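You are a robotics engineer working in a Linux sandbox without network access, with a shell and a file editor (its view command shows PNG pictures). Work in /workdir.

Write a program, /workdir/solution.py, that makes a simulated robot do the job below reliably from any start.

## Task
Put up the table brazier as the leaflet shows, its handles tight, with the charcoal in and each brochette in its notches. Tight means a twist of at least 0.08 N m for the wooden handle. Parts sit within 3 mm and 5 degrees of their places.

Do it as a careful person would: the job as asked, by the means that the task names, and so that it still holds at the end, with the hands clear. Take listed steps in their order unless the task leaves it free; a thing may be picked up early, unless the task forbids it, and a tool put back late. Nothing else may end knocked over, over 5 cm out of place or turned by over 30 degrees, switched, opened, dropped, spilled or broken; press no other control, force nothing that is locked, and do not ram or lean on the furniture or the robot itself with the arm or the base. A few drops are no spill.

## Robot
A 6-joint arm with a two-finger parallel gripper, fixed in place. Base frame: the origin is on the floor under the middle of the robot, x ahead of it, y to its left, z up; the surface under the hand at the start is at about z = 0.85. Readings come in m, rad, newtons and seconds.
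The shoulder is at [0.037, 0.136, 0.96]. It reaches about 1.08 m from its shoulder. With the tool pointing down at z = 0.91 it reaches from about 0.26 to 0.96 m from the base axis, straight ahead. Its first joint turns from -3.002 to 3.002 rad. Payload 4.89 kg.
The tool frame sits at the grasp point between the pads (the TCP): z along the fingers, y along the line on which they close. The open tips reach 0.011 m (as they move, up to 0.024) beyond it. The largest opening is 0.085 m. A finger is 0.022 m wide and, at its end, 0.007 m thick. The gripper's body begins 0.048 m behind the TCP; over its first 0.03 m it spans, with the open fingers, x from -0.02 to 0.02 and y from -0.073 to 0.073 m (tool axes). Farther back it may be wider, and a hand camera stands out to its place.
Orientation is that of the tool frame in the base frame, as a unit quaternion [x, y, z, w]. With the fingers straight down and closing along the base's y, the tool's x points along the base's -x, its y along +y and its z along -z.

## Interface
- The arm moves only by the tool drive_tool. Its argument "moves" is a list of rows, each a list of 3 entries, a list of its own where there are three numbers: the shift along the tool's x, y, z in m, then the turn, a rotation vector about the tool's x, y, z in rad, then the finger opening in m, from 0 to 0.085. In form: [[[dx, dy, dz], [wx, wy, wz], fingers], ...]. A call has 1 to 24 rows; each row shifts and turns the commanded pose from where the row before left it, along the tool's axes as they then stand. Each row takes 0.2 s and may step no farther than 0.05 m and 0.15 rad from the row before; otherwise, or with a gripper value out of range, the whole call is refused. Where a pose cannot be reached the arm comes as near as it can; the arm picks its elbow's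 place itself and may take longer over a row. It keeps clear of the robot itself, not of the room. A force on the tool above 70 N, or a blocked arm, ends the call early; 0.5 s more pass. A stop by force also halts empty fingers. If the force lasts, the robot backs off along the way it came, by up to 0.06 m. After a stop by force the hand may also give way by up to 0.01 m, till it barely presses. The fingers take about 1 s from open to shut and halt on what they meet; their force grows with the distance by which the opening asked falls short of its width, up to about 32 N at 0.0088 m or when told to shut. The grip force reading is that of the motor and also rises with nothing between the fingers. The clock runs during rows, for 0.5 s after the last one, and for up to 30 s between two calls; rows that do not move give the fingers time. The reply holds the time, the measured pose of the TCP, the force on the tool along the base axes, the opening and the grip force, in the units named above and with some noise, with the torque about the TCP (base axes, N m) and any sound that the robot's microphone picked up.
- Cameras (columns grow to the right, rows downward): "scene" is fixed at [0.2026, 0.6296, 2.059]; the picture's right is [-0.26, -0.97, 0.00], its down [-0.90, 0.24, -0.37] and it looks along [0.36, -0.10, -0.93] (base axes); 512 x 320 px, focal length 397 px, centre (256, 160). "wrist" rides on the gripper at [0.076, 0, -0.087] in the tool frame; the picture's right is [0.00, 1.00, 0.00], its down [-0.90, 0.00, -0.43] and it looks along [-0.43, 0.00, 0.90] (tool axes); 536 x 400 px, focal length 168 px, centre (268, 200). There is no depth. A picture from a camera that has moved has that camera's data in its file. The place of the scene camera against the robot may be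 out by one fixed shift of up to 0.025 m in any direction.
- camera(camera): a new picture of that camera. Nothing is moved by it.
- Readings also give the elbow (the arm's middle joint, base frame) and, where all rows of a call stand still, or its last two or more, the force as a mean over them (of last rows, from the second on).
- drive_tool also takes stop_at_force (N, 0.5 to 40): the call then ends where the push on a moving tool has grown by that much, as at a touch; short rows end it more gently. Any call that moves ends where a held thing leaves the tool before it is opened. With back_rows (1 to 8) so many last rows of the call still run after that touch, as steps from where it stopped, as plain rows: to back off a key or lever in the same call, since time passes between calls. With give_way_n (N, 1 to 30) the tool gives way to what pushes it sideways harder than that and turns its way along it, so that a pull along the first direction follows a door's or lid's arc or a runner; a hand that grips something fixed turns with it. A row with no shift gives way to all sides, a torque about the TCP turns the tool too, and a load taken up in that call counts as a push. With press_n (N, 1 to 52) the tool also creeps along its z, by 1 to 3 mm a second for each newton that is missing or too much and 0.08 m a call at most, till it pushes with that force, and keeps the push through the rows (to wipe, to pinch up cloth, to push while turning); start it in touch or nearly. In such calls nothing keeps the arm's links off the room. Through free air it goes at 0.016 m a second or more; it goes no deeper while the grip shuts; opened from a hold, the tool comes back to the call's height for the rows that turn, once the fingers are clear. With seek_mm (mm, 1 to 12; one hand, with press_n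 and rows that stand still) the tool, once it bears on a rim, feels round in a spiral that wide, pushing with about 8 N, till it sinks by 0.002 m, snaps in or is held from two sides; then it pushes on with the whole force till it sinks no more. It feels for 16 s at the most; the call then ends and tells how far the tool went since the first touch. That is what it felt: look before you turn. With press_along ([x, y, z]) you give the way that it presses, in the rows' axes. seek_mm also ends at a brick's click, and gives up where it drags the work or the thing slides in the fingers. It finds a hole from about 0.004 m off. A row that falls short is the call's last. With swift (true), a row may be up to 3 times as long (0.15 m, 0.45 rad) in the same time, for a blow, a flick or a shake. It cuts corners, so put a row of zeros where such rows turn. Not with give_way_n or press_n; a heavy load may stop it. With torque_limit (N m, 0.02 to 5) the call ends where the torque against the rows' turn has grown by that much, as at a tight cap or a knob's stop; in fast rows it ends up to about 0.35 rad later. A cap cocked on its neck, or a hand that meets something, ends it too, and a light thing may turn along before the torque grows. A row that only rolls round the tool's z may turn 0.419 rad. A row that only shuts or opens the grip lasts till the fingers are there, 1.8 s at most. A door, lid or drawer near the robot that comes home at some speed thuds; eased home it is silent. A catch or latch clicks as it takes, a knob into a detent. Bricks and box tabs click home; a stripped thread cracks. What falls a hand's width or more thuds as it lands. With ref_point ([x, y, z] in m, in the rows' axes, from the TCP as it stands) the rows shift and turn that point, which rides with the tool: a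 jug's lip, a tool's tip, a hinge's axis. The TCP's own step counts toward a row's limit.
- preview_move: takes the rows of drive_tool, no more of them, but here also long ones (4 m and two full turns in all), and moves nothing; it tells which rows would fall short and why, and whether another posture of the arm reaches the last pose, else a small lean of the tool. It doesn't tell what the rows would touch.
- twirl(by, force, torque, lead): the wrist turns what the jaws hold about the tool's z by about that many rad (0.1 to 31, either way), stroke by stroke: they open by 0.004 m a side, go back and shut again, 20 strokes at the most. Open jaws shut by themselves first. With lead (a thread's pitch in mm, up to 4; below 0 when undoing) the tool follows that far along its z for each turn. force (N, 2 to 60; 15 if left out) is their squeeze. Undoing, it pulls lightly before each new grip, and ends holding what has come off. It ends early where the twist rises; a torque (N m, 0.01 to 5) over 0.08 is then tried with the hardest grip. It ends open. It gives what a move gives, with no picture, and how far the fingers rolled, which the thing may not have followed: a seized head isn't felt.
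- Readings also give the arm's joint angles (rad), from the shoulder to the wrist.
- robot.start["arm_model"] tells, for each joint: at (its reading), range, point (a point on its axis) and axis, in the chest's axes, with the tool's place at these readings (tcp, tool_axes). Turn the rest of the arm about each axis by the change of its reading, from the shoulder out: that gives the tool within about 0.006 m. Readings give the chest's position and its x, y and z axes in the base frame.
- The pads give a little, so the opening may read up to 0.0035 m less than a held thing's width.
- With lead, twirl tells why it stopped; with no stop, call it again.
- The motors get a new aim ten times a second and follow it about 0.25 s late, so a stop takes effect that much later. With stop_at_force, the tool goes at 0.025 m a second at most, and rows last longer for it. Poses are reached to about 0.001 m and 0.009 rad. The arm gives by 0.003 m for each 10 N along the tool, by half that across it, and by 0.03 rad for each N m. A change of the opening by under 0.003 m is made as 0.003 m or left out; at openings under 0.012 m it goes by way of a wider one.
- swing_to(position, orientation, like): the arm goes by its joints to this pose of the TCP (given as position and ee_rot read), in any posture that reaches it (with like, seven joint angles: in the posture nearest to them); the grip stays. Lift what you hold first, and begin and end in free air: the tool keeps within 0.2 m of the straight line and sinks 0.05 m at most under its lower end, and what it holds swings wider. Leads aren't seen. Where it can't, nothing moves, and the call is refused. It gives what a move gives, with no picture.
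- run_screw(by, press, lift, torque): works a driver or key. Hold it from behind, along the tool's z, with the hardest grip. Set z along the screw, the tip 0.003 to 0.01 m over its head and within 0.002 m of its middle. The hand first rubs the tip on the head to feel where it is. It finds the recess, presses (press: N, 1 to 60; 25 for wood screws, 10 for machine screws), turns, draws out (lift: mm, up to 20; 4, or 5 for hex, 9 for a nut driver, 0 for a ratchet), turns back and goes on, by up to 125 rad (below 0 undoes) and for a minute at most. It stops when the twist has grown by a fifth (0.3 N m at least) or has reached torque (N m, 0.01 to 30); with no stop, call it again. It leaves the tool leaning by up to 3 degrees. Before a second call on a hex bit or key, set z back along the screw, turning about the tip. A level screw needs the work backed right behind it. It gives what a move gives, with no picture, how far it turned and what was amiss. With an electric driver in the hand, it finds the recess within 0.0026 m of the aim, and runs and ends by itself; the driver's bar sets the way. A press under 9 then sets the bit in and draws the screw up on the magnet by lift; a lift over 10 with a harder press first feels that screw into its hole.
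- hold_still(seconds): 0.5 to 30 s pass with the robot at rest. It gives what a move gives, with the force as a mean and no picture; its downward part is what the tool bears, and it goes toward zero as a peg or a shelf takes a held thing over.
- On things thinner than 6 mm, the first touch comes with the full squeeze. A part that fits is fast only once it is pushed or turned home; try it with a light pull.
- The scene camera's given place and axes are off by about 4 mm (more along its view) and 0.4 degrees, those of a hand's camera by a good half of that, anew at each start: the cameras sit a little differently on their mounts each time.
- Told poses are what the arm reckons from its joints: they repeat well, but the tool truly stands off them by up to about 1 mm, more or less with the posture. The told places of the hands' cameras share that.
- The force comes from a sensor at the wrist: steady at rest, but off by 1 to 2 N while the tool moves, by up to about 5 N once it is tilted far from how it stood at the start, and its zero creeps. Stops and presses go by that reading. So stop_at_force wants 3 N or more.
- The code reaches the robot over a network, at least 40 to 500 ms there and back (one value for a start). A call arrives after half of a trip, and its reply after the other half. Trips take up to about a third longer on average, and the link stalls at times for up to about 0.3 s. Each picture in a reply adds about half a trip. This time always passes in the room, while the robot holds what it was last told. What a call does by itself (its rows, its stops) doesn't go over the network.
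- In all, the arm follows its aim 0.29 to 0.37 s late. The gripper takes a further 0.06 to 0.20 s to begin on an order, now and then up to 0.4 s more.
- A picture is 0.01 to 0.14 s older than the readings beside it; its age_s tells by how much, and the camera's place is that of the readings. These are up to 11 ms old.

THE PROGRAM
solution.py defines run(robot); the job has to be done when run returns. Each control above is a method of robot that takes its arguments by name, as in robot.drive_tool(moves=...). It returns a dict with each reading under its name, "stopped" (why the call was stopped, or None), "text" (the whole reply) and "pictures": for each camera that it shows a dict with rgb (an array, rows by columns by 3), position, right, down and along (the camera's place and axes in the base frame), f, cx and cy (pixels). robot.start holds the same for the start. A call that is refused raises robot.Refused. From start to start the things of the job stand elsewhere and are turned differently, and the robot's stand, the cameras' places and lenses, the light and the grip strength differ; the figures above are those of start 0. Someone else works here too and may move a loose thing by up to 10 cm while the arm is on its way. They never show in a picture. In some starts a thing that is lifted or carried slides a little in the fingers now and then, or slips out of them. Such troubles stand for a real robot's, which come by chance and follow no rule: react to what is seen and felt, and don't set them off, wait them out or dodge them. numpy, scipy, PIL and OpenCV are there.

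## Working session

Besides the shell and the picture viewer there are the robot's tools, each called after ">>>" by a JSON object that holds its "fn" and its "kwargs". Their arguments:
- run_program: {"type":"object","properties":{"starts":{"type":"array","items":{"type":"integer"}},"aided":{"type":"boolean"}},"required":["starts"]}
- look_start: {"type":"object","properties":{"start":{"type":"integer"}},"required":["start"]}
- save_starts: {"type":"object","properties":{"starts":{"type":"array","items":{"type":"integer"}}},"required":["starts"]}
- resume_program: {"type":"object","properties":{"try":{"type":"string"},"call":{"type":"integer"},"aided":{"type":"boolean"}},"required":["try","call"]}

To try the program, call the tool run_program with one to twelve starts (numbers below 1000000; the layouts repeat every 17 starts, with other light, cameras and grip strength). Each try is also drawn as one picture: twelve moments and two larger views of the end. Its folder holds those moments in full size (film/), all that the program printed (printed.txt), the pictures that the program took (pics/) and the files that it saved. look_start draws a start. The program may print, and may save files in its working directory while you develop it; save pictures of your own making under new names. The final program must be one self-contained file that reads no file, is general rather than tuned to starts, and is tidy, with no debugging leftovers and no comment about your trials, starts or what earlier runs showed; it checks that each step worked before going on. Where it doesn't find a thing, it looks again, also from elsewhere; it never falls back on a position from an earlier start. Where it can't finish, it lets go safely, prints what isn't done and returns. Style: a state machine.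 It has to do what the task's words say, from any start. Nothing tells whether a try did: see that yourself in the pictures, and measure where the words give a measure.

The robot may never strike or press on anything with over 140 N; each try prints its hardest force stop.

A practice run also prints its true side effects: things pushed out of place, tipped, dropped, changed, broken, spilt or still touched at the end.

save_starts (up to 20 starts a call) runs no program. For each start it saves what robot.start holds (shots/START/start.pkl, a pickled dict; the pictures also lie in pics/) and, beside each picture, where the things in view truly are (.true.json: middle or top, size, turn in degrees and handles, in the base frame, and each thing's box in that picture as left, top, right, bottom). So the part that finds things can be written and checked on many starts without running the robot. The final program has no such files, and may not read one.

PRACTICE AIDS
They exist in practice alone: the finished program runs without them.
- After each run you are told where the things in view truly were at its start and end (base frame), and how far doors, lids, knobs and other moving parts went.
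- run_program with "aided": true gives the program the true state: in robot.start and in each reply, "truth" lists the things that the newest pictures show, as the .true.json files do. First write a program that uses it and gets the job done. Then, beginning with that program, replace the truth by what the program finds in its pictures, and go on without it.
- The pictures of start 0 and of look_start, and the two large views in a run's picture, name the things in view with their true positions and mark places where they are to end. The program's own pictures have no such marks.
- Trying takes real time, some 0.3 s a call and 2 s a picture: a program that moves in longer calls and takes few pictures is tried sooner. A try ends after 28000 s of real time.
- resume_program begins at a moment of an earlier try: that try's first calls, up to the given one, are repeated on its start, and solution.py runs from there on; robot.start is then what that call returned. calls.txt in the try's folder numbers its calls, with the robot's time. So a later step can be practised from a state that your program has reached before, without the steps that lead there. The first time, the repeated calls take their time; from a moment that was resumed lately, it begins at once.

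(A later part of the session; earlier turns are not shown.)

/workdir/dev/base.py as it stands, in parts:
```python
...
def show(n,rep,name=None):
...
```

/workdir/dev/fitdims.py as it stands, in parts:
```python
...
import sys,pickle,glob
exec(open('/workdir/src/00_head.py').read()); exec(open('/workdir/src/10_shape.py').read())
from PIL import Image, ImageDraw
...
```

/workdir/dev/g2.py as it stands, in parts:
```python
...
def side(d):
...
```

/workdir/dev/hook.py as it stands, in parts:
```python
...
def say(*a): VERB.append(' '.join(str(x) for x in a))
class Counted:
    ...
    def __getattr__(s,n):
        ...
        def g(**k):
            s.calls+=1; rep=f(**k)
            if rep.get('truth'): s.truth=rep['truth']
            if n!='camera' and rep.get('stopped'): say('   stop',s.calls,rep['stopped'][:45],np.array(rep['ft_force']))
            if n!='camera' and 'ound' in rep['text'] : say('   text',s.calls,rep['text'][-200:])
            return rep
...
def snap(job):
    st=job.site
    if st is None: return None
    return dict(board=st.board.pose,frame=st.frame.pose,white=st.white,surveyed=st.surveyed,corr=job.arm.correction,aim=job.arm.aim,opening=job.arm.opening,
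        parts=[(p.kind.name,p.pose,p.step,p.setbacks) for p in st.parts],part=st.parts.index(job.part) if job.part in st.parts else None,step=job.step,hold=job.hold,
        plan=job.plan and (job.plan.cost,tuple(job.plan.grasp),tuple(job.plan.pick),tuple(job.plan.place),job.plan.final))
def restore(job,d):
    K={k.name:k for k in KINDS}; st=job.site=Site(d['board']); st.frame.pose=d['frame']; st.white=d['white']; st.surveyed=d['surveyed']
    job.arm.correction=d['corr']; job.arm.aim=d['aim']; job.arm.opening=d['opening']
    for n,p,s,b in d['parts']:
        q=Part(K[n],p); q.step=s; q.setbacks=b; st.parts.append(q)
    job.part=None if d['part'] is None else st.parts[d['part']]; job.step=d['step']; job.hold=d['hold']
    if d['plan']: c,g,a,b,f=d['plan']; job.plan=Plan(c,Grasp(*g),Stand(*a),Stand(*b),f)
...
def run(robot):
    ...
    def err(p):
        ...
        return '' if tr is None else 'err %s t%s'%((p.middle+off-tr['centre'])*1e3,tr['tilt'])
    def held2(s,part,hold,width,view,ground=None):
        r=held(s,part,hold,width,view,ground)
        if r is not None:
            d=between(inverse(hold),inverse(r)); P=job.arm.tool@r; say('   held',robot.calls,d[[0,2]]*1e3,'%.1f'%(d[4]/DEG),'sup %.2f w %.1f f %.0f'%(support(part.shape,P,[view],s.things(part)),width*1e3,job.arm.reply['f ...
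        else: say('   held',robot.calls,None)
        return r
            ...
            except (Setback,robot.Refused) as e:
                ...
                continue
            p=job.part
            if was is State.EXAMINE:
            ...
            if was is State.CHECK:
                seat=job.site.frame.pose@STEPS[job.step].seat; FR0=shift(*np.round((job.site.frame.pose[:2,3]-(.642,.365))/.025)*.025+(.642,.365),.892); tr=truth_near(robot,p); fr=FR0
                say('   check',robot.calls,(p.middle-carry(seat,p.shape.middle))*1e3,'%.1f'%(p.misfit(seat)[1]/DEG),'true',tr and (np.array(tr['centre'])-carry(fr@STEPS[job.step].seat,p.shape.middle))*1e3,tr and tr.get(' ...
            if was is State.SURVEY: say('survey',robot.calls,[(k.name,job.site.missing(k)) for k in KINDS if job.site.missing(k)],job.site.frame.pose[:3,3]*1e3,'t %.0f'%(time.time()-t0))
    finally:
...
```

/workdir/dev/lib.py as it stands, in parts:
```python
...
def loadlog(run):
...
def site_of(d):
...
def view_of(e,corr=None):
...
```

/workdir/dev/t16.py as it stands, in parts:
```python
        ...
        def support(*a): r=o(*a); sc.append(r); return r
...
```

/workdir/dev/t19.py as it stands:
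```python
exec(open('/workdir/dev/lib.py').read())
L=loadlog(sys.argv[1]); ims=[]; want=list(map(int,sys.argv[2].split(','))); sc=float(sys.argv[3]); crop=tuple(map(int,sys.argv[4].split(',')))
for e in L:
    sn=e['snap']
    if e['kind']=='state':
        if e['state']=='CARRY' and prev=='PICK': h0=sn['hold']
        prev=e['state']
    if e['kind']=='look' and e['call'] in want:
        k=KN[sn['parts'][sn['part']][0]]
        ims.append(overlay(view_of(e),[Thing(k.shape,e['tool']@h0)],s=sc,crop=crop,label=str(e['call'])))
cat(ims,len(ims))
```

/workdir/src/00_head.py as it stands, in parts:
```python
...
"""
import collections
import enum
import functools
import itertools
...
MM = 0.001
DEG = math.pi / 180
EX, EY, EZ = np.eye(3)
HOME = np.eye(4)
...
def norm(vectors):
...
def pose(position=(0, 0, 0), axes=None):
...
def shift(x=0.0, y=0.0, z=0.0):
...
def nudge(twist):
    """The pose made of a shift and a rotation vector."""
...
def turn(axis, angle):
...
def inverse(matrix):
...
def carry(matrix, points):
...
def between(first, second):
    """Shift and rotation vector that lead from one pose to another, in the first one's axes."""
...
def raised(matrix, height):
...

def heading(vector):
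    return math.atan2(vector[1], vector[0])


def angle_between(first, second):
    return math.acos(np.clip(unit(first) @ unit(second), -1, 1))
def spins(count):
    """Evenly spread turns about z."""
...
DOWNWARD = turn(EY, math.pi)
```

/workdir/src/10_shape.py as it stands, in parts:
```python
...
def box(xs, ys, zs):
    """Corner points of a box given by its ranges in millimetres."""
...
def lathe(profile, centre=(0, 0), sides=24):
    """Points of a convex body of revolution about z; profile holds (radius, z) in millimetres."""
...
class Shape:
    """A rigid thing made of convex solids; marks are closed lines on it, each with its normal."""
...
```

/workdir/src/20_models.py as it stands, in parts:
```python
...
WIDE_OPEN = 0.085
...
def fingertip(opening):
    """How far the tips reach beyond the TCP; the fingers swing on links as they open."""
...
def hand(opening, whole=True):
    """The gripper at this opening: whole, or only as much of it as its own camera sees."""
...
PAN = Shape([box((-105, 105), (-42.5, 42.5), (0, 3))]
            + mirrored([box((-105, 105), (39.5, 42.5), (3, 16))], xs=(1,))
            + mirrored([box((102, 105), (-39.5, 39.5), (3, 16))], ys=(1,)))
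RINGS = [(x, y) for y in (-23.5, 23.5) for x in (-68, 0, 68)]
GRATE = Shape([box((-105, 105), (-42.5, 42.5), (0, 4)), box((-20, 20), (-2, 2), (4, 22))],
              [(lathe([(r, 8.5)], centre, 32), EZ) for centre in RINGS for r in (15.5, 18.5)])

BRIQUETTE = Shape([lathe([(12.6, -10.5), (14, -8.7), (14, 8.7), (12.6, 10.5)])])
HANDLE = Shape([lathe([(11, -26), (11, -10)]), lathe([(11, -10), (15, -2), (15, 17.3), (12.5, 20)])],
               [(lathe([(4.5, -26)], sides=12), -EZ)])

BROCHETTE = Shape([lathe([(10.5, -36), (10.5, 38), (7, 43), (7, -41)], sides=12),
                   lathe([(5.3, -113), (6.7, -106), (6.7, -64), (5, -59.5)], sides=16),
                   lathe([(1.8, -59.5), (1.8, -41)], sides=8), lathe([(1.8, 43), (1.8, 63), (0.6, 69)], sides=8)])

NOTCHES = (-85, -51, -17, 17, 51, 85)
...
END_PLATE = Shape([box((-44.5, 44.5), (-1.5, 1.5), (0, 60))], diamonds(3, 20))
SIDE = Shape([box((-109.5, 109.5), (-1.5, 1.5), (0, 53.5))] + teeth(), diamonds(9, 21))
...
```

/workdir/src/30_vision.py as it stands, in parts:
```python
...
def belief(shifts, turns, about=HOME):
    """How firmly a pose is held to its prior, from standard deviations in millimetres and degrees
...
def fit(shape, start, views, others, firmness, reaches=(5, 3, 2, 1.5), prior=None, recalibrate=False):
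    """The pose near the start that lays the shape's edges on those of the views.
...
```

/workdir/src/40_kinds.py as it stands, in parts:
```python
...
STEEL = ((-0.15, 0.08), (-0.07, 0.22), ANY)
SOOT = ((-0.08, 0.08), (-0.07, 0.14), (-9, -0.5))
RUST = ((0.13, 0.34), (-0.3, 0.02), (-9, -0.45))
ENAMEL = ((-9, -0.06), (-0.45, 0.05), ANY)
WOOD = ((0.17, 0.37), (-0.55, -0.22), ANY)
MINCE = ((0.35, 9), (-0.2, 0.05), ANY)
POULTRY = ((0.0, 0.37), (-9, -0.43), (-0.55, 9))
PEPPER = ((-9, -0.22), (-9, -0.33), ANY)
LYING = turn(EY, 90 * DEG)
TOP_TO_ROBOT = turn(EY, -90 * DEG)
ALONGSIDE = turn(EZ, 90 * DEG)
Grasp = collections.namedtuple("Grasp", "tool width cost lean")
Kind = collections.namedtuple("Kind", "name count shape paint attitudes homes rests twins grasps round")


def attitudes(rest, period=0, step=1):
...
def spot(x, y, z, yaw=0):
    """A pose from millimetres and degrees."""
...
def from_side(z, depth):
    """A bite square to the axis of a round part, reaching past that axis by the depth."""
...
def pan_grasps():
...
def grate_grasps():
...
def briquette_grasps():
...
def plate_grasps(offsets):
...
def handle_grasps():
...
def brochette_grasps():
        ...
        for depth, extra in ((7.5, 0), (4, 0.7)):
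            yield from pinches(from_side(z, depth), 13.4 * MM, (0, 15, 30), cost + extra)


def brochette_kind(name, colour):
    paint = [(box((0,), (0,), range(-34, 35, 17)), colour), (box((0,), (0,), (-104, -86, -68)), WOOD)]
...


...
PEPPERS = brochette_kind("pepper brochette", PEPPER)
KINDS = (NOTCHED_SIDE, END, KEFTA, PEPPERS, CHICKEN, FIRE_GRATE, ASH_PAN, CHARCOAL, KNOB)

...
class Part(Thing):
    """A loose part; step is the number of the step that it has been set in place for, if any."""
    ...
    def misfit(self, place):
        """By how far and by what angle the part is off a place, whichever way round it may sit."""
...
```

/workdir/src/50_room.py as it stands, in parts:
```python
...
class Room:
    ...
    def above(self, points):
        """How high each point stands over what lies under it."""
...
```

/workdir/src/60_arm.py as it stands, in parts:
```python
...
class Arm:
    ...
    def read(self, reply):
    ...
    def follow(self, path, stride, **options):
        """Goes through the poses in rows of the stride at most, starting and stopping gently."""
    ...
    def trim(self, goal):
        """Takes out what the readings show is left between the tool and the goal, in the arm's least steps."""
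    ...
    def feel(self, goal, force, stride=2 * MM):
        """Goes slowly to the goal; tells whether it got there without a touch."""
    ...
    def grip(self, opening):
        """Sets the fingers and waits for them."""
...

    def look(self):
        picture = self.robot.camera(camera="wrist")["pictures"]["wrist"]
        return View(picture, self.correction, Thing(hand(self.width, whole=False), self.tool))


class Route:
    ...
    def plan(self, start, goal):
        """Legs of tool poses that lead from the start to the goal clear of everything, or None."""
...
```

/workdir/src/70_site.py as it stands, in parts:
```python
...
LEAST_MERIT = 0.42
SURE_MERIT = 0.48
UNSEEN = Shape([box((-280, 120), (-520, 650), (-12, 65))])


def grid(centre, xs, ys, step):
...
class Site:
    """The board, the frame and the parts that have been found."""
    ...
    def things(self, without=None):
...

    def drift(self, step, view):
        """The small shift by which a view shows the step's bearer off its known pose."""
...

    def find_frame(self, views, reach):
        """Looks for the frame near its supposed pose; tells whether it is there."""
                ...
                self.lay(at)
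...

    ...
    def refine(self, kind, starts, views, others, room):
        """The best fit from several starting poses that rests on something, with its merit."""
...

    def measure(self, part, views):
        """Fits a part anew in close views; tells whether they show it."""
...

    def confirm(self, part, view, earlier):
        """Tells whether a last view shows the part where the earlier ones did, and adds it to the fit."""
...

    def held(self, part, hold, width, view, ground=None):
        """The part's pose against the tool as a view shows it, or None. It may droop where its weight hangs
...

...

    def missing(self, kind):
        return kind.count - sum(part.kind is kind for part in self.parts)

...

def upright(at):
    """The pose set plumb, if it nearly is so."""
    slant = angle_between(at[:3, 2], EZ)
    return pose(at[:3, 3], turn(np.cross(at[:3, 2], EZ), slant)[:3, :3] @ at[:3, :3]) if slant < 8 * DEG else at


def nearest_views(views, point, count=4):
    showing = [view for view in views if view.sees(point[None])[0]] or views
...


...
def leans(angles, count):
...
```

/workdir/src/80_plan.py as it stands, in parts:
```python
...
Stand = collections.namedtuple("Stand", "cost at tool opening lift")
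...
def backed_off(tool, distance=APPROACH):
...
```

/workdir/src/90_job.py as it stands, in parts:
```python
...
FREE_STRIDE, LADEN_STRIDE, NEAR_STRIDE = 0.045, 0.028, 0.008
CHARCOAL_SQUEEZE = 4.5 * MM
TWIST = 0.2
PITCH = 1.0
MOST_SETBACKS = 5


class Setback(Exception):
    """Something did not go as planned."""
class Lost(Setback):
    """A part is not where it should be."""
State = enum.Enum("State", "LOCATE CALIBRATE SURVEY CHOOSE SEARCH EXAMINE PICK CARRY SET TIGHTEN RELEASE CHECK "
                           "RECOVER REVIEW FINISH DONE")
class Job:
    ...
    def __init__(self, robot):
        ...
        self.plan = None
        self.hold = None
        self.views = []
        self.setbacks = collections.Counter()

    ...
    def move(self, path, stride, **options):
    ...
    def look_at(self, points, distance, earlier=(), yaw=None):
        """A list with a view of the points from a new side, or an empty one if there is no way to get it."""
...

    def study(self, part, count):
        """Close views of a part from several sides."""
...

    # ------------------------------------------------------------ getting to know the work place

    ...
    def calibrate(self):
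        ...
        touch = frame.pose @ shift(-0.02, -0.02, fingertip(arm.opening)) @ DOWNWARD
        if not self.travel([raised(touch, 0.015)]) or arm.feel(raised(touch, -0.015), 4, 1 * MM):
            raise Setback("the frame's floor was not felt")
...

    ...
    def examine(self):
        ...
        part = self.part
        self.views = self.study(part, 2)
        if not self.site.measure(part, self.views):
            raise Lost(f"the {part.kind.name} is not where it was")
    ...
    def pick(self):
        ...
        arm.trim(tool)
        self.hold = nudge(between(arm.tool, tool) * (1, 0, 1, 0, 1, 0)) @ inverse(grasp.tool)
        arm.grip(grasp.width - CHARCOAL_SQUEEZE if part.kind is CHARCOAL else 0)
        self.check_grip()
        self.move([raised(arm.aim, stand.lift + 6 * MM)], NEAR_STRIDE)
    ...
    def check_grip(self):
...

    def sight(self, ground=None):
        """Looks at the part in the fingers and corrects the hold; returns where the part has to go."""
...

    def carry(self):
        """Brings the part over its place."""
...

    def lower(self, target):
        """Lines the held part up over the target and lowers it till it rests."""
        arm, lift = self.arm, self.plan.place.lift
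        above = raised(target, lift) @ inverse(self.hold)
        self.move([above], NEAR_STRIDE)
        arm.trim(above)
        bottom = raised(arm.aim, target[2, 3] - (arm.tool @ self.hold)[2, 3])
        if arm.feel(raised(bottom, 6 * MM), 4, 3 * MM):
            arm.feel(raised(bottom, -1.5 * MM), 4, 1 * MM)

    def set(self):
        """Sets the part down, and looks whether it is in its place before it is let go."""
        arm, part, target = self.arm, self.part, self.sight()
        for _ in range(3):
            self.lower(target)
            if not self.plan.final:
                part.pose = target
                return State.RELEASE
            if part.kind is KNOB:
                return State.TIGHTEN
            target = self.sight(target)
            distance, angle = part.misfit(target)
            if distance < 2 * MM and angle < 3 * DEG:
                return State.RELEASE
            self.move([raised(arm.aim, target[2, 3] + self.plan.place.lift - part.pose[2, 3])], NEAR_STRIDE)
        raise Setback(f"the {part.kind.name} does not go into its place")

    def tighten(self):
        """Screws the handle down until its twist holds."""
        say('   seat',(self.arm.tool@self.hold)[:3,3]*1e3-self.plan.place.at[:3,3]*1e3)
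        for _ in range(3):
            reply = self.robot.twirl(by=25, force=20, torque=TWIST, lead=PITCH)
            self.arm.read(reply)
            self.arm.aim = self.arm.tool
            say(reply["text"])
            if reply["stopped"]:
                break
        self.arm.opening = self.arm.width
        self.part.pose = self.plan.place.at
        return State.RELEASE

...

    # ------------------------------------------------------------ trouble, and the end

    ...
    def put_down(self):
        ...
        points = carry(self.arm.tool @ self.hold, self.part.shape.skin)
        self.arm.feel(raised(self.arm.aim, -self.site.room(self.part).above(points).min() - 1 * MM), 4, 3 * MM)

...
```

View /workdir/v/o.png

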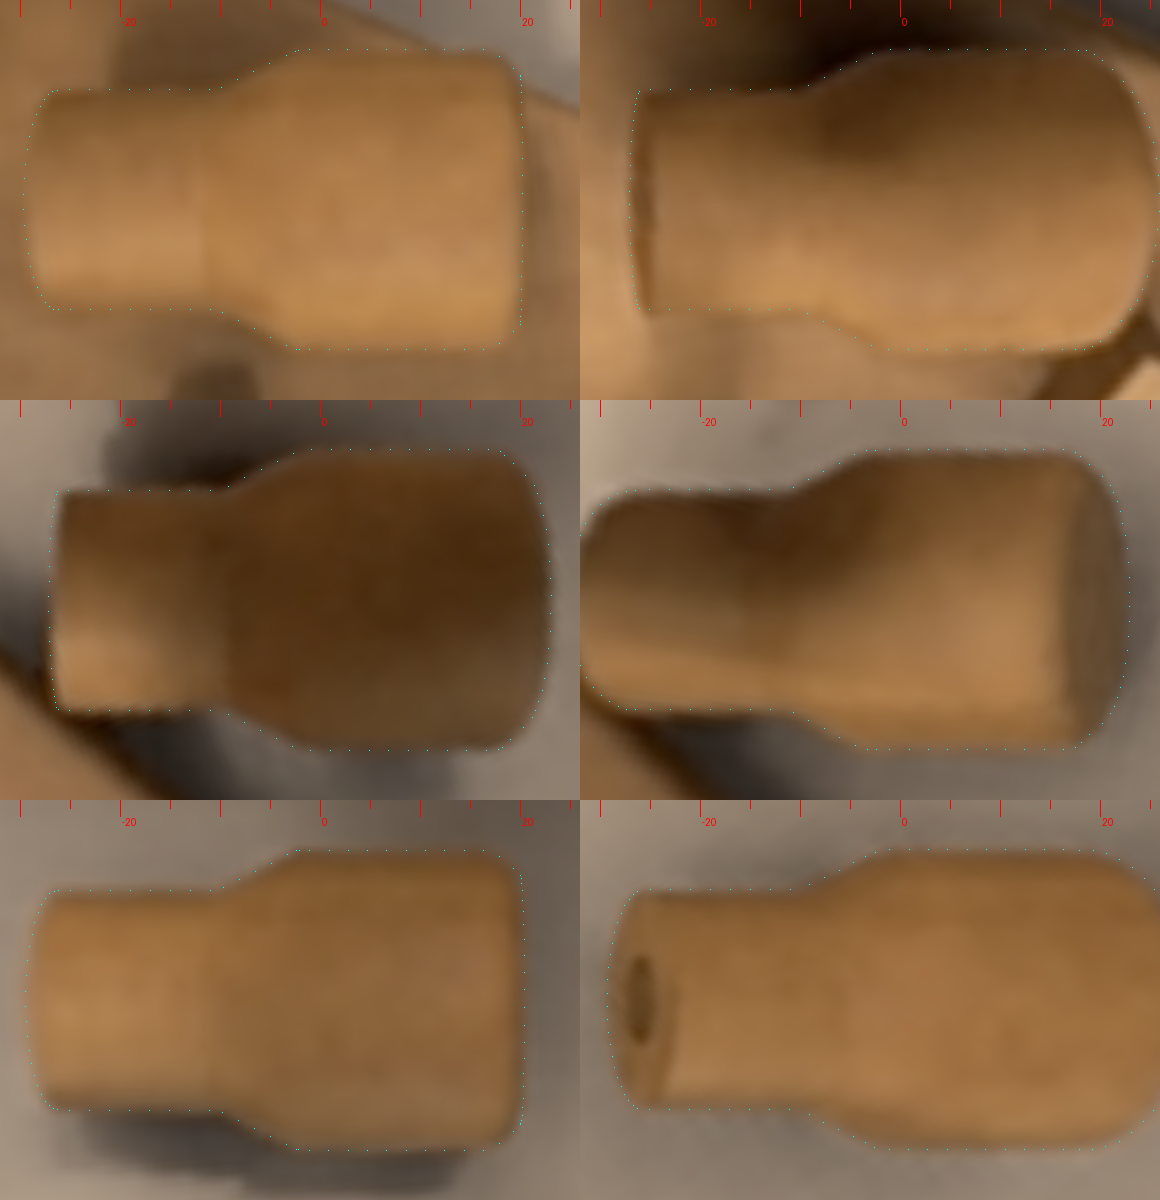

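```bash
cd /workdir
python3 - <<'EOF'
import re
def sub(f,a,b):
    s=open(f).read(); assert s.count(a)==1,(f,a,s.count(a)); open(f,'w').write(s.replace(a,b))
sub('src/00_head.py','import collections\n','import collections\nimport dataclasses\n')
sub('src/00_head.py','''def heading(vector):
    return math.atan2(vector[1], vector[0])


''','')
sub('src/20_models.py','''GRATE = Shape([box((-105, 105), (-42.5, 42.5), (0, 4)), box((-20, 20), (-2, 2), (4, 22))],
              [(lathe([(r, 8.5)], centre, 32), EZ) for centre in RINGS for r in (15.5, 18.5)])''',
'''GRATE = Shape([box((-105, 105), (-42.5, 42.5), (0, 4)), box((-20, 20), (-2, 2), (4, 22))]
              + [lathe([(18.5, 4), (18.5, 8.5)], centre) for centre in RINGS],
              [(lathe([(15.5, 8.5)], centre, 32), EZ) for centre in RINGS])''')
sub('src/20_models.py','''BROCHETTE = Shape([lathe([(10.5, -36), (10.5, 38), (7, 43), (7, -41)], sides=12),
                   lathe([(5.3, -113), (6.7, -106), (6.7, -64), (5, -59.5)], sides=16),
                   lathe([(1.8, -59.5), (1.8, -41)], sides=8), lathe([(1.8, 43), (1.8, 63), (0.6, 69)], sides=8)])
''','''SKEWER = [lathe([(4.4, -113.3), (6.1, -108), (6.1, -65), (4.2, -60.3)], sides=16),
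          lathe([(2, -60.3), (2, -42)], sides=8), lathe([(1.4, 42), (1.4, 63), (0.6, 68)], sides=8)]
SAUSAGE = Shape(SKEWER + [lathe([(3.5, -42), (10.2, -34.5), (10.2, 34.5), (3.5, 42)], sides=12)])
CUBES = Shape(SKEWER + [lathe([(8, -42.3), (10.5, -39.5), (10.5, 39.5), (8, 42.3)], sides=12)])
''')
f='src/40_kinds.py'
sub(f,'''Kind = collections.namedtuple("Kind", "name count shape paint attitudes homes rests twins grasps round")
''','''

@dataclasses.dataclass(eq=False)
class Kind:
    """What is known about one kind of part."""

    name: str
    count: int
    shape: Shape
    paint: list                 # points in it, each lot with the colour that shows there
    attitudes: list             # ways in which it may be found lying or standing
    twins: list                 # turns that leave it looking the same
    grasps: list
    homes: tuple = ()           # its holders on the board
    rests: tuple = ()           # ways to set it on the table for a new grip, the handiest first
    round: bool = False
    squeeze: float = WIDE_OPEN  # by how much less than its width the fingers are asked to open
    snag: float = 11 * MM       # stopped this far above its seat, it has caught on something
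    leeway: float = 1.8 * MM    # how far off its seat it may be left
''')
s=open(f).read()
a=s.index('def brochette_kind'); b=s.index('KINDS = (')
s=s[:a]+'''def brochette_kind(name, shape, colour):
    paint = [(box((0,), (0,), range(-34, 35, 17)), colour), (box((0,), (0,), (-104, -86, -68)), WOOD)]
    rack = tuple(spot(45.5, -252 - 39 * k, 16) @ LYING for k in range(6))
    return Kind(name, 2, shape, paint, attitudes(LYING, 360, 3), spins(24), list(brochette_grasps()),
                homes=rack, rests=(LYING,), round=True, squeeze=4 * MM)


def plate_kind(name, shape, painted, holders, offsets):
    standing_or_flat = attitudes(HOME, 180, 3) + attitudes(turn(EX, 90 * DEG), 360, 4)
    paint = [(box(painted, (0,), (36, 48)), ENAMEL)]
    return Kind(name, 2, shape, paint, standing_or_flat, spins(2), list(plate_grasps(offsets)), homes=tuple(holders))


ASH_PAN = Kind("ash pan", 1, PAN, [(box((-85, -40, 0, 40, 85), (-25, 25), (3,)), STEEL)],
               attitudes(HOME, 180, 3), spins(2), list(pan_grasps()), rests=(ALONGSIDE,))
FIRE_GRATE = Kind("grate", 1, GRATE, [(box((-100, -68, -34, 0, 34, 68, 100), (-39, 0, 39), (4,)), RUST)],
                  attitudes(HOME, 180, 3), spins(2), list(grate_grasps()), rests=(ALONGSIDE,), leeway=1.2 * MM)
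CHARCOAL = Kind("briquette", 6, BRIQUETTE, [(box((-6, 6), (-6, 6), (-4, 4)), SOOT)],
                attitudes(HOME) + attitudes(LYING, 180, 15), spins(24) + [spin @ DOWNWARD for spin in spins(24)],
                list(briquette_grasps()), rests=(HOME, TOP_TO_ROBOT), round=True,
                squeeze=4.5 * MM, snag=2.2 * MM, leeway=2.4 * MM)
END = plate_kind("end plate", END_PLATE, (-34, -12, 12, 34), [spot(-68, y, 0) for y in (-208, 208)], (0, -15, 15))
NOTCHED_SIDE = plate_kind("notched side", SIDE, (-98, -60, -20, 20, 60, 98),
                          [spot(100.5, y, 0, 90) for y in (-120, 120)], (0, -34, 34, -68, 68))
KNOB = Kind("handle", 2, HANDLE, [(box((-5, 5), (-5, 5), (-18, 12)), WOOD)],
            [HOME, DOWNWARD] + attitudes(LYING, 360, 12), spins(24), list(handle_grasps()),
            rests=(HOME, TOP_TO_ROBOT), round=True, leeway=2.4 * MM)
KEFTA = brochette_kind("kefta brochette", SAUSAGE, MINCE)
CHICKEN = brochette_kind("chicken brochette", CUBES, POULTRY)
PEPPERS = brochette_kind("pepper brochette", CUBES, PEPPER)
'''+s[b:]
s=s.replace('from_side(z, depth), 13.4 * MM','from_side(z, depth), 12 * MM')
open(f,'w').write(s)

f='src/70_site.py'
s=open(f).read()
a=s.index('    def held('); b=s.index('    def missing(')
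s=s[:a]+'''    def held(self, part, taken, width, view):
        """The part's pose against the tool as a view shows it, given that at the grip. It droops where its weight
        hangs beside the pads. It may have sunk or swung between them, which a plate seen on edge does not show."""
        tool, others = view.gripper.pose, self.things(part)
        pads = shift(z=fingertip(width) - 7 * MM) @ turn(EY, math.atan2(-tool[2, 0], -tool[2, 2]))
        grasp = inverse(taken) @ pads
        droop = DROOP * carry(taken, part.shape.middle)[1]
        guesses = [(0.2, 0, 0, 0.2, 0.1)]
        if np.ptp(carry(taken, part.shape.corners)[:, 1]) > 5 * MM:
            guesses += [(0.08, sunk, 0, 2.5, 0.3) for sunk in (4, 8)]
            guesses += [(-0.002 * abs(swing), sunk, swing, 2, 3) for sunk in (0, 4) for swing in (-22, -14, -6, 6, 14, 22)]
        best = 0.0, taken
        for trust, sunk, swing, loose_z, loose_swing in guesses:
            start = tool @ pads @ nudge((0, 0, sunk * MM, droop, swing * DEG, 0)) @ inverse(grasp)
            firmness = belief((0.2, 0.6, loose_z), (0.05 + 0.5 * abs(droop) / DEG, loose_swing, 0.02), grasp)
            at = fit(part.shape, start, [view], others, firmness, (4, 2.5, 1.5))
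            best = max(best, (support(part.shape, at, [view], others) + trust, inverse(tool) @ at), key=lambda item: item[0])
        return best[1]

    def verify(self, part, step, views):
        """Fits a part that has been set down, taking it to sit level unless the views speak against that."""
        others, bearer = self.things(part), self.bearer(step)[0]
        if bearer is not self.frame:
            bearer.pose = fit(bearer.shape, bearer.pose, views, self.things(bearer), LEVEL, (3, 2, 1.5))
        seat = min((self.seat(step) @ twin for twin in part.kind.twins), key=lambda at: norm(between(at, part.pose)[3:]))
        level = fit(part.shape, seat, views, others, belief((3, 3, 0.1), (0.1, 0.1, 2), pose(axes=seat[:3, :3].T)), (4, 2.5, 1.5))
        found = self.measure(part, views)
        merit = self.merit(part.kind, level, views, others)
        if merit > max(LEAST_MERIT, self.merit(part.kind, part.pose, views, others) - 0.07):
            part.pose, found = level, True
        return found

'''+s[b:]
a=s.index('    def drift('); b=s.index('    def find_frame(')
s=s[:a]+'''    def drift(self, thing, view):
        """The small shift by which a view shows a level thing off its known pose."""
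        return fit(thing.shape, thing.pose, [view], self.things(thing), LEVEL, (3, 2, 1.5)) @ inverse(thing.pose)

    def register(self, views):
        """Takes the arm's small errors out of views that show the frame."""
        for view in views:
            view.camera = inverse(self.drift(self.frame, view)) @ view.camera
        return views

'''+s[b:]
s=s.replace('''SURE_MERIT = 0.48
''','''SURE_MERIT = 0.48
DROOP = 0.8  # radians for each metre by which a part's middle lies beside the pads
LEVEL = belief((1, 1, 0.4), (0.05, 0.05, 0.2))
''')
open(f,'w').write(s)
EOF
cat > dev/t20.py <<'EOF'
# replay in-hand fits (stateless) against truth
exec(open('/workdir/dev/lib.py').read())
np.set_printoptions(precision=1)
for run in sys.argv[1:]:
    L=loadlog(run); h0=None; E=collections.defaultdict(list)
    for e in L:
        sn=e['snap']
        if not sn: continue
        if e['kind']=='state':
            if e['state']=='CARRY' and prev=='PICK': h0=sn['hold']
            prev=e['state']
        if e['kind']=='look' and sn['hold'] is not None:
            st=site_of(sn); p=st.parts[sn['part']]; k=p.kind; f=sn['frame'][:3,3]; off=np.r_[np.round((f[:2]-(.642,.365))/.025)*.025+(.642,.365),.892]-f
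            v=view_of(e); h=st.held(p,h0,e['width'],v); P=e['tool']@h; m=carry(P,k.shape.middle)+off; d=between(inverse(h0),inverse(h))
            c=[x for x in e['truth'] or [] if k.name in x['name'] and norm(np.array(x['centre'])-m)<0.03]
            t=min(c,key=lambda x:norm(np.array(x['centre'])-m),default=None); err=(m-t['centre'])*1e3 if t else np.zeros(3)
            if t: E[k.name.split()[-1]].append(err)
            if norm(d[[0,2]])>1.5*MM or abs(d[4])>1*DEG or norm(err)>2.6: print(run,e['call'],k.name,d[:3]*1e3,d[3:5]/DEG,'sup %.2f / %.2f'%(support(k.shape,P,[v],st.things(p)),support(k.shape,e['tool']@h0,[v],st.things(p))),'err',err,t and t['tilt'])
    for n,r in E.items(): print('  ',run,n,len(r),np.median(r,0),np.percentile(np.abs(r),80,0))
EOF
cat dev/par.sh; dev/par.sh dev/t20.py "016_start8 014_start0 014_start3" "016_start3 016_start0"
```

```text
#!/bin/bash
# par.sh script "args1" "args2"
export OMP_NUM_THREADS=1 OPENBLAS_NUM_THREADS=1
python3 $1 $2 > /workdir/v/a.txt 2>&1 & python3 $1 $3 > /workdir/v/b.txt 2>&1; wait; cat /workdir/v/a.txt /workdir/v/b.txt
016_start8 57 ash pan [-0.3  2.   0. ] [4.7 0. ] sup 0.32 / 0.20 err [2.  0.7 7.1] 6
016_start8 352 briquette [ 0.1 -0.3  1.5] [-0. -0.] sup 0.62 / 0.35 err [-1.   0.1  1.2] 1
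016_start8 358 briquette [ 0.1 -0.3  1.5] [-0.  -0.1] sup 0.65 / 0.28 err [-1.2 -0.8  1. ] 1
016_start8 370 briquette [ 1.2 -0.1  1.6] [-0.  -4.4] sup 0.50 / 0.28 err [-0.5 -0.9  1.5] 6
016_start8 591 handle [-2.7 -0.3  1.7] [ 0.  -0.1] sup 0.45 / 0.15 err [0. 0. 0.] None
016_start8 664 handle [-0.3 -0.6  1.7] [-0.  -7.5] sup 0.62 / 0.28 err [0. 0. 0.] None
016_start8 718 kefta brochette [ 0.  -0.4  0.1] [0. 0.] sup 0.50 / 0.45 err [-0.8  0.6 -2.6] 6
   016_start8 pan 5 [-0.1  0.1 -0. ] [0.9 0.8 1.8]
   016_start8 grate 3 [ 0.4  0.2 -0.3] [0.6 0.3 0.4]
   016_start8 briquette 44 [-0.1  0.1  0.6] [0.5 0.5 1.1]
   016_start8 plate 6 [ 0.3 -0.   0.6] [0.5 0.2 0.9]
   016_start8 side 6 [0.  0.2 0.4] [0.3 0.4 0.6]
   016_start8 brochette 21 [-1.3 -0.1  0.4] [1.8 0.5 1.5]
014_start0 54 ash pan [-1.3 -1.6 -6.5] [-1.6 -0.4] sup 0.68 / 0.22 err [-0.6  0.2 -2. ] 3
014_start0 59 ash pan [-5.8 -0.9 -4.9] [-0.4 10.8] sup 0.78 / 0.31 err [ 0.2 -0.1 -3.4] 12
014_start0 63 ash pan [ 0.1 -0.5 -0.1] [-1.2  0. ] sup 0.32 / 0.27 err [-1.2 -2.1  7.2] 11
014_start0 68 ash pan [-3.1 -0.7 -2.4] [-0.5 10.8] sup 0.65 / 0.39 err [-0.2  1.8 -0.3] 11
014_start0 73 ash pan [-3.2 -1.1 -5. ] [-0.9  4.4] sup 0.81 / 0.35 err [-0.4 -0.1 -3.4] 4
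014_start0 76 ash pan [-2.5 -1.8 -4.7] [-1.9  4. ] sup 0.73 / 0.34 err [-1.1 -0.2 -1.9] 5
014_start0 79 ash pan [-2.  -1.8 -3. ] [-3.9  4.2] sup 0.82 / 0.29 err [-1.   0.5 -1.2] 4
014_start0 95 ash pan [ 0.1 -0.1 -0. ] [-0.9  0.1] sup 0.65 / 0.56 err [ 2.4  1.1 -1.2] 1
014_start0 98 ash pan [-0.3 -1.7  0.1] [-2.2  0.1] sup 0.62 / 0.41 err [-0.1  3.4 -2.9] 1
014_start0 102 ash pan [-0.5 -1.2  0.1] [-1.7  0.1] sup 0.61 / 0.44 err [ 0.2  2.8 -2.4] 1
   014_start0 pan 11 [-0.4  0.2 -1.9] [1.1 2.1 3.4]
   014_start0 grate 3 [-0.1  0.2  0.1] [0.4 0.4 0.5]
014_start3 51 ash pan [-0.3 -1.2 -0. ] [-0.5  0.2] sup 0.71 / 0.40 err [ 0.8  0.8 -2.4] 0
014_start3 55 ash pan [ 0.6 -0.9 -0.3] [-0.8  0.1] sup 0.62 / 0.41 err [-0.3  1.2 -3. ] 1
014_start3 59 ash pan [ 0.2 -0.5 -0.1] [-0.9  0.1] sup 0.65 / 0.52 err [ 0.2  0.2 -3.1] 1
014_start3 66 ash pan [ 0.  -0.1 -0.1] [-0.6  0.2] sup 0.61 / 0.55 err [-0.2  0.4 -3. ] 0
014_start3 73 ash pan [ 0.1 -0.9 -0.1] [-0.7  0.1] sup 0.63 / 0.50 err [-0.2  0.8 -3.2] 0
014_start3 96 grate [-0.8 -0.2 -3.7] [0.  0.2] sup 0.62 / 0.31 err [-0.6 -0.3  0. ] 0
014_start3 100 grate [-0.5 -0.2 -3.4] [0.  0.5] sup 0.66 / 0.32 err [ 0.1 -0.2  0.1] 0
   014_start3 pan 5 [-0.2  0.8 -3. ] [0.4 0.9 3.1]
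   014_start3 grate 3 [ 0.1 -0.2  0. ] [0.4 0.2 0.1]
016_start3 51 ash pan [-0.1 -1.5 -0.1] [-0.8  0.2] sup 0.63 / 0.43 err [ 0.7  1.1 -3.1] 0
016_start3 55 ash pan [ 0.2 -0.8 -0.2] [-0.8  0.1] sup 0.62 / 0.46 err [-0.3  0.9 -3.2] 2
016_start3 59 ash pan [ 0.1 -0.2 -0. ] [-0.2  0.1] sup 0.63 / 0.60 err [ 0.2  0.2 -3. ] 2
016_start3 295 briquette [ 0.  -0.3 -1.7] [-0. -0.] sup 0.56 / 0.39 err [ 0.3 -0.1 -0.3] 0
016_start3 346 briquette [-0.  -0.5 -0. ] [-0.  0.] sup 0.38 / 0.35 err [-2.2  0.2  2.6] 0
016_start3 348 briquette [0.1 0.1 0.1] [-0. -0.] sup 0.45 / 0.43 err [-2.4 -0.3  2.1] 13
016_start3 354 briquette [ 0.1 -0.2  0. ] [0. 0.] sup 0.32 / 0.30 err [-3.   0.   2.6] 13
016_start3 359 briquette [ 0.1 -0.2  0.1] [0. 0.] sup 0.39 / 0.36 err [-2.8 -0.4  2. ] 11
016_start3 461 briquette [ 0.  -0.1 -1.6] [-0. -0.] sup 0.64 / 0.42 err [ 0.6 -0.5 -0. ] 0
016_start3 528 end plate [ 0.  -0.9 -0. ] [-0.  0.] sup 0.85 / 0.31 err [ 0.1 -0.4  3.9] 2
016_start3 781 handle [-2.  -0.5  0.3] [0.  3.5] sup 0.78 / 0.36 err [0. 0. 0.] None
   016_start3 pan 3 [ 0.2  0.9 -3.1] [0.5 1.  3.2]
   016_start3 grate 3 [-0.4 -0.3  0.2] [0.6 0.5 0.5]
   016_start3 briquette 47 [-0.1 -0.2  0.9] [0.6 0.5 1.6]
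   016_start3 plate 20 [0.1 0.1 0.4] [0.5 0.4 0.8]
   016_start3 side 6 [-0.2 -0.2  0.4] [0.4 0.4 0.8]
016_start0 346 briquette [ 0.2  0.4 -1.5] [ 0. -0.] sup 0.51 / 0.35 err [-0.2  0.1 -0.4] 6
   016_start0 pan 3 [-0.3 -0.1 -0.1] [0.4 0.4 0.1]
   016_start0 grate 3 [ 0.1 -0.4  0.1] [0.1 0.5 0.2]
   016_start0 briquette 41 [ 0.1 -0.1  0.6] [0.4 0.6 0.9]
```

```bash
cd /workdir && python3 - <<'EOF'
def sub(f,a,b):
    s=open(f).read(); assert s.count(a)==1,(f,a,s.count(a)); open(f,'w').write(s.replace(a,b))
def cut(f,a,b,new):
    s=open(f).read(); i=s.index(a); j=s.index(b,i) if b else len(s); open(f,'w').write(s[:i]+new+s[j:])
f='src/70_site.py'
cut(f,'    def measure(','    def confirm(','''    def measure(self, part, views, seat=None):
        """Fits a part anew in close views; tells whether they show it. It is taken to stand level on what is
        under it, or in the seat that it was put in, unless the views speak against that."""
        kind, room, others, starts = part.kind, self.room(part), self.things(part), [part.pose]
        if kind is CHARCOAL:
            starts += [pose(part.middle, tilt[:3, :3]) for tilt in leans((35, 90), 8)]
        merit, at = self.refine(kind, starts, views, others, room)
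        at = min((at @ twin for twin in kind.twins), key=lambda twin: round(-twin[2, 2], 3))
        if seat is not None:
            seat = min((seat @ twin for twin in kind.twins), key=lambda twin: norm(between(twin, at)[3:]))
        elif angle_between(at[:3, 2], EZ) < 10 * DEG:
            seat = raised(upright(at), -room.above(carry(upright(at), kind.shape.skin)).min())
        if seat is not None:
            firmness = belief((3, 3, 0.2), (0.1, 0.1, 2), pose(axes=seat[:3, :3].T))
            level = fit(kind.shape, seat, views, others, firmness, (4, 2.5, 1.5))
            if self.merit(kind, level, views, others) > merit - 0.07:
                merit, at = max(merit, self.merit(kind, level, views, others)), level
        if merit > LEAST_MERIT:
            part.pose = at
        return merit > LEAST_MERIT

''')
cut(f,'    def verify(','    def missing(','''    def follow(self, thing, views):
        """Fits a level thing anew that may have been nudged."""
        thing.pose = fit(thing.shape, thing.pose, views, self.things(thing), LEVEL, (3, 2, 1.5))

''')
cut(f,'def upright(','def nearest_views','''def upright(at):
    """The pose set plumb."""
    return pose(at[:3, 3], turn(np.cross(at[:3, 2], EZ), angle_between(at[:3, 2], EZ))[:3, :3] @ at[:3, :3])


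''')
f='src/90_job.py'
sub(f,'''CHARCOAL_SQUEEZE = 4.5 * MM
TWIST = 0.2
PITCH = 1.0
MOST_SETBACKS = 5
''','''TOUCH = 4  # newtons
TWIST = 0.2  # newton metres
PITCH = 1.25  # millimetres
MOST_SETBACKS = 7
''')
sub(f,'''        self.hold = None
        self.views = []
''','''        self.taken = None
        self.hold = None
        self.views = []
''')
cut(f,'    def study(','    # ------------------------------------------------------------ getting','''    def study(self, part, earlier=()):
        """Two close views of a part, each from a new side."""
        points = carry(part.pose, part.shape.skin)
        views = []
        for _ in range(2):
            views += self.look_at(points[::max(1, len(points) // 60)], 0.135 + 0.35 * part.shape.radius, [*earlier, *views])
        if not views:
            raise Setback(f"there is no view of the {part.kind.name}")
        return views

''')
sub(f,'self.study(part, 2)\n        if not self.site.measure','self.study(part)\n        if not self.site.measure')
sub(f,'''        self.hold = nudge(between(arm.tool, tool) * (1, 0, 1, 0, 1, 0)) @ inverse(grasp.tool)
        arm.grip(grasp.width - CHARCOAL_SQUEEZE if part.kind is CHARCOAL else 0)
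''','''        self.hold = self.taken = nudge(between(arm.tool, tool) * (1, 0, 1, 0, 1, 0)) @ inverse(grasp.tool)
        arm.grip(max(grasp.width - part.kind.squeeze, 0))
''')
sub(f,'arm.feel(raised(touch, -0.015), 4, 1 * MM)','arm.feel(raised(touch, -0.015), TOUCH, 1 * MM)')
cut(f,'    def sight(','    def carry(','''    def sight(self):
        """Looks at the part in the fingers and corrects the hold; returns where the part has to go."""
        self.check_grip()
        site, view, place = self.site, self.arm.look(), self.plan.place.at
        self.hold = site.held(self.part, self.taken, self.arm.width, view)
        self.part.pose = self.arm.tool @ self.hold
        return site.drift(site.bearer(self.step)[0], view) @ place if self.plan.final else place

''')
cut(f,'    def lower(','    # ------------------------------------------------------------ trouble','''    def lower(self, target):
        """Lines the held part up over the target and lowers it till it rests; returns how high it stays."""
        arm, seated = self.arm, target @ inverse(self.hold)
        self.move([raised(seated, self.plan.place.lift)], NEAR_STRIDE)
        arm.trim(raised(seated, self.plan.place.lift))
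        if arm.feel(raised(arm.aim, seated[2, 3] + 10 * MM - arm.tool[2, 3]), TOUCH, 3 * MM):
            arm.trim(raised(seated, 10 * MM))
        arm.feel(raised(arm.aim, seated[2, 3] - 1.5 * MM - arm.tool[2, 3]), TOUCH, 1 * MM)
        self.check_grip()
        return arm.tool[2, 3] - seated[2, 3]

    def set(self):
        """Sets the part down; if it catches on the way, lifts it and looks at it again."""
        arm, part = self.arm, self.part
        for _ in range(3):
            target = self.sight()
            height = self.lower(target)
            if height < part.kind.snag or not self.plan.final:
                part.pose = target
                return State.TIGHTEN if part.kind is KNOB and self.plan.final else State.RELEASE
            self.move([raised(arm.aim, self.plan.place.lift + 10 * MM - height)], NEAR_STRIDE)
        raise Setback(f"the {part.kind.name} does not go into its place")

    def tighten(self):
        """Screws the handle down until its twist holds."""
        arm = self.arm
        for _ in range(3):
            arm.twirl(by=25, torque=TWIST, lead=PITCH)
            if "torque asked" in (arm.reply["stopped"] or ""):
                return State.RELEASE
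        self.hold = None
        raise Setback("the handle does not get tight")

    def release(self):
        """Opens the fingers and draws them back."""
        arm = self.arm
        arm.grip(max(self.plan.place.opening, arm.opening))
        self.hold = None
        self.move([backed_off(arm.aim)], NEAR_STRIDE)
        return State.CHECK if self.plan.final else State.EXAMINE

    def check(self):
        """Looks whether the part has stayed in its place; a doubt is settled by more views."""
        site, part, views = self.site, self.part, []
        bearer = site.bearer(self.step)[0]
        for _ in range(2):
            views += site.register(self.study(part, views))
            if bearer is not site.frame:
                site.follow(bearer, views)
            found = site.measure(part, views, site.seat(self.step))
            distance, angle = part.misfit(site.seat(self.step))
            if found and distance < min(part.kind.leeway + 0.3 * MM * part.setbacks, 2.6 * MM) and angle < 4.3 * DEG:
                part.step = self.step
                return State.CHOOSE
        if not found:
            raise Lost(f"the {part.kind.name} is gone from its place")
        raise Setback(f"the {part.kind.name} is off its place by {distance / MM:.1f} mm and {angle / DEG:.1f} degrees")

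''')
sub(f,'.min() - 1 * MM), 4, 3 * MM)','.min() - 1 * MM), TOUCH, 3 * MM)')
sub('src/60_arm.py','''    def look(self):
''','''    def twirl(self, **options):
        """Turns what the fingers hold; they end open."""
        self.read(self.robot.twirl(**options))
        self.aim, self.opening = self.tool, self.width

    def look(self):
''')
f='dev/hook.py'
sub(f,'step=job.step,hold=job.hold,','step=job.step,hold=job.hold,taken=job.taken,')
sub(f,"job.hold=d['hold']","job.hold=d['hold']; job.taken=d.get('taken',d['hold'])")
sub(f,"            if n!='camera' and 'ound' in rep['text'] :","            if n=='twirl': say('   twirl',rep.get('fingers rolled'),rep.get('strokes'),rep['position'][2],rep['wrist_torque'])\n            if n!='camera' and 'ound' in rep['text'] :")
cut(f,'    def held2(','    try:\n','''    def held2(s,part,taken,width,view):
        r=held(s,part,taken,width,view); d=between(inverse(taken),inverse(r)); P=job.arm.tool@r
        say('   held',robot.calls,d[:3]*1e3,d[3:5]/DEG,'sup %.2f w %.1f f %.0f'%(support(part.shape,P,[view],s.things(part)),width*1e3,job.arm.reply['finger_force']),err(Part(part.kind,P)))
        return r
    Site.held=held2
    lower=job.lower
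    def lower2(target):
        h=lower(target); P=job.arm.tool@job.hold; say('   lower',robot.calls,'h %.1f'%(h*1e3),'drift',(target[:3,3]-job.plan.place.at[:3,3])*1e3,'off',(P[:2,3]-target[:2,3])*1e3); return h
    job.lower=lower2
''')
sub(f,"'true',tr and","'grate' if p.kind is CHARCOAL else '',(job.site.seat(job.step)[:2,3]-seat[:2,3])*1e3 if p.kind is CHARCOAL else '','true',tr and")
EOF
cat > dev/t21.py <<'EOF'
# replay EXAMINE and CHECK measurements against truth
exec(open('/workdir/dev/lib.py').read())
np.set_printoptions(precision=1)
for run in sys.argv[1:]:
    L=loadlog(run); E=collections.defaultdict(list)
    for i,e in enumerate(L):
        if e['kind']!='state' or e['state'] not in('EXAMINE','CHECK'): continue
        ls=list(itertools.takewhile(lambda x:x['kind']=='look',L[i+1:]))
        if not ls: continue
        sn=e['snap']; st=site_of(sn); p=st.parts[sn['part']]; k=p.kind; f=sn['frame'][:3,3]; off=np.r_[np.round((f[:2]-(.642,.365))/.025)*.025+(.642,.365),.892]-f
        vs=[view_of(x) for x in ls]; seat=None
        if e['state']=='CHECK':
            st.register(vs); b=st.bearer(sn['step'])[0]
            if b is not st.frame: st.follow(b,vs)
            seat=st.seat(sn['step']); p.pose=Stand(*sn['plan'][3]).at
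        ok=st.measure(p,vs,seat); m=p.middle+off
        c=[x for x in ls[-1]['truth'] or [] if k.name in x['name'] and norm(np.array(x['centre'])-m)<0.03]
        t=min(c,key=lambda x:norm(np.array(x['centre'])-m),default=None); err=(m-t['centre'])*1e3 if t else np.zeros(3)
        if t: E[e['state'][:2]+' '+k.name.split()[-1]].append(err)
        tilt=angle_between(p.pose[:3,2],EZ)/DEG; tilt=abs(90-tilt) if 'broch' in k.name else min(tilt,180-tilt)
        bad=seat is not None and (p.misfit(seat)[0]>k.leeway or p.misfit(seat)[1]>4.3*DEG)
        if not ok or bad or norm(err)>1.8 or (t and abs(tilt-t['tilt'])>2.5): print(run,ls[-1]['call'],e['state'],k.name,ok,'merit %.2f'%st.merit(k,p.pose,vs,st.things(p)),'err',err,'tilt %.0f'%tilt,t and t['tilt'],'misfit %.1f'%(p.misfit(seat)[0]*1e3) if seat is not None else '')
    for n,r in E.items(): print('  ',run,n,len(r),np.median(r,0),np.percentile(np.abs(r),80,0))
EOF
dev/par.sh dev/t21.py "016_start8" "016_start3 016_start0"
```

```text
016_start8 67 EXAMINE ash pan False merit 0.16 err [13.5 -0.7  0.1] tilt 0 0 
016_start8 247 CHECK briquette True merit 0.75 err [-0.1  0.6  0.9] tilt 12 13 misfit 4.3
016_start8 724 CHECK kefta brochette True merit 0.77 err [-0.2  0.4  0.3] tilt 0 0 misfit 3.5
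016_start8 748 CHECK chicken brochette True merit 0.67 err [0.2 0.7 0.4] tilt 0 0 misfit 3.1
016_start8 771 CHECK chicken brochette True merit 0.66 err [0.2 0.4 0.4] tilt 0 0 misfit 2.1
016_start8 795 CHECK chicken brochette True merit 0.68 err [-0.  -0.1  0.4] tilt 0 0 misfit 2.4
016_start8 822 EXAMINE pepper brochette True merit 0.55 err [ 0.6 -0.3 -2.6] tilt 1 0 
016_start8 845 CHECK pepper brochette True merit 0.66 err [0.3 0.3 0.3] tilt 0 0 misfit 4.1
016_start8 869 CHECK pepper brochette True merit 0.68 err [-0.6  0.6  0.3] tilt 0 0 misfit 1.9
016_start8 897 CHECK pepper brochette True merit 0.65 err [0. 0. 0.] tilt 0 None misfit 3.1
016_start8 928 CHECK pepper brochette True merit 0.68 err [0. 0. 0.] tilt 0 None misfit 2.7
016_start8 953 CHECK pepper brochette True merit 0.68 err [0. 0. 0.] tilt 0 None misfit 1.9
016_start8 1011 CHECK chicken brochette True merit 0.66 err [0. 0. 0.] tilt 0 None misfit 1.9
016_start8 1035 CHECK chicken brochette True merit 0.66 err [0. 0. 0.] tilt 0 None misfit 1.8
016_start8 1065 CHECK chicken brochette True merit 0.69 err [0. 0. 0.] tilt 0 None misfit 2.8
   016_start8 EX pan 3 [ 0.4 -0.  -0.2] [8.3 0.5 0.3]
   016_start8 CH pan 1 [-0.3 -0.3 -0.1] [0.3 0.3 0.1]
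   016_start8 EX grate 1 [-0.   0.1 -0. ] [0.  0.1 0. ]
   016_start8 CH grate 1 [0.4 0.4 0.2] [0.4 0.4 0.2]
   016_start8 EX briquette 10 [0.2 0.2 0.6] [0.3 0.3 0.8]
   016_start8 CH briquette 7 [-0.2  0.   0.6] [0.3 0.5 0.8]
   016_start8 EX plate 2 [ 0.1 -0.1  0.6] [0.2 0.2 0.7]
   016_start8 CH plate 2 [0.2 0.1 0.1] [0.4 0.2 0.1]
   016_start8 EX side 2 [0.6 0.1 0.3] [0.7 0.2 0.4]
   016_start8 CH side 2 [0.2 0.4 0.1] [0.3 0.5 0.2]
   016_start8 EX brochette 7 [-0.5  0.2  0.2] [0.8 0.3 1. ]
   016_start8 CH brochette 7 [0.2 0.4 0.4] [0.3 0.6 0.4]
016_start3 94 CHECK grate True merit 0.75 err [-0.4  0.3  0.2] tilt 0 0 misfit 1.5
016_start3 206 EXAMINE briquette True merit 0.57 err [-0.3 -1.1  3. ] tilt 29 0 
016_start3 453 EXAMINE briquette True merit 0.66 err [0.5 0.2 1.9] tilt 5 0 
016_start3 474 CHECK briquette True merit 0.60 err [ 0.6 -0.2  1. ] tilt 0 0 misfit 2.5
016_start3 478 EXAMINE briquette True merit 0.65 err [-0.   0.5  1.4] tilt 3 0 
016_start3 624 CHECK end plate True merit 0.50 err [-0.3  1.3  0.1] tilt 0 3 misfit 1.0
016_start3 863 EXAMINE kefta brochette False merit 0.21 err [-1.3  4.5 -5.4] tilt 0 1 
016_start3 895 EXAMINE kefta brochette False merit 0.22 err [ 5.7  4.1 -5.3] tilt 0 1 
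016_start3 927 EXAMINE kefta brochette False merit 0.21 err [-1.1  4.6 -4.8] tilt 0 1 
016_start3 981 EXAMINE kefta brochette False merit 0.29 err [-1.6  0.4 -5.4] tilt 1 1 
   016_start3 EX pan 1 [ 0.6  1.  -0.2] [0.6 1.  0.2]
   016_start3 CH pan 1 [ 0.2 -0.2 -0.1] [0.2 0.2 0.1]
   016_start3 EX grate 1 [0.6 0.4 0.2] [0.6 0.4 0.2]
   016_start3 CH grate 1 [-0.4  0.3  0.2] [0.4 0.3 0.2]
   016_start3 EX briquette 15 [0.1 0.2 1.4] [0.3 0.5 1.7]
   016_start3 CH briquette 15 [-0.   0.   0.8] [0.4 0.5 0.9]
   016_start3 EX plate 5 [-0.1 -0.1  0.6] [0.6 0.2 0.9]
   016_start3 CH plate 2 [-0.5  0.6  0.1] [0.6 1.1 0.1]
   016_start3 EX side 2 [ 0.5 -0.   0.5] [0.5 0.1 0.5]
   016_start3 CH side 2 [ 0.2 -0.1  0.1] [0.2 0.1 0.1]
   016_start3 EX brochette 5 [-1.3  4.1 -5.3] [2.4 4.5 5.4]
016_start0 155 CHECK briquette True merit 0.67 err [-0.4 -0.3  1. ] tilt 13 13 misfit 4.4
016_start0 273 CHECK briquette True merit 0.57 err [ 0.5 -0.2  0. ] tilt 10 13 misfit 3.6
016_start0 311 CHECK briquette True merit 0.66 err [0.6 0.3 0.9] tilt 12 14 misfit 4.7
016_start0 352 CHECK briquette True merit 0.43 err [ 1.7  0.6 -2.5] tilt 0 12 misfit 0.9
016_start0 415 CHECK briquette True merit 0.63 err [-0.2 -0.5  0.4] tilt 13 13 misfit 4.1
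   016_start0 EX pan 1 [-0.3 -0.2 -0.3] [0.3 0.2 0.3]
   016_start0 CH pan 1 [-0.1  0.5 -0.2] [0.1 0.5 0.2]
   016_start0 EX grate 1 [-0.2  0.2 -0.1] [0.2 0.2 0.1]
   016_start0 CH grate 1 [0.1 0.5 0. ] [0.1 0.5 0. ]
   016_start0 EX briquette 9 [ 0.1 -0.1  0.7] [0.3 0.3 0.8]
   016_start0 CH briquette 8 [ 0.3 -0.1  0.6] [0.6 0.5 1. ]
```

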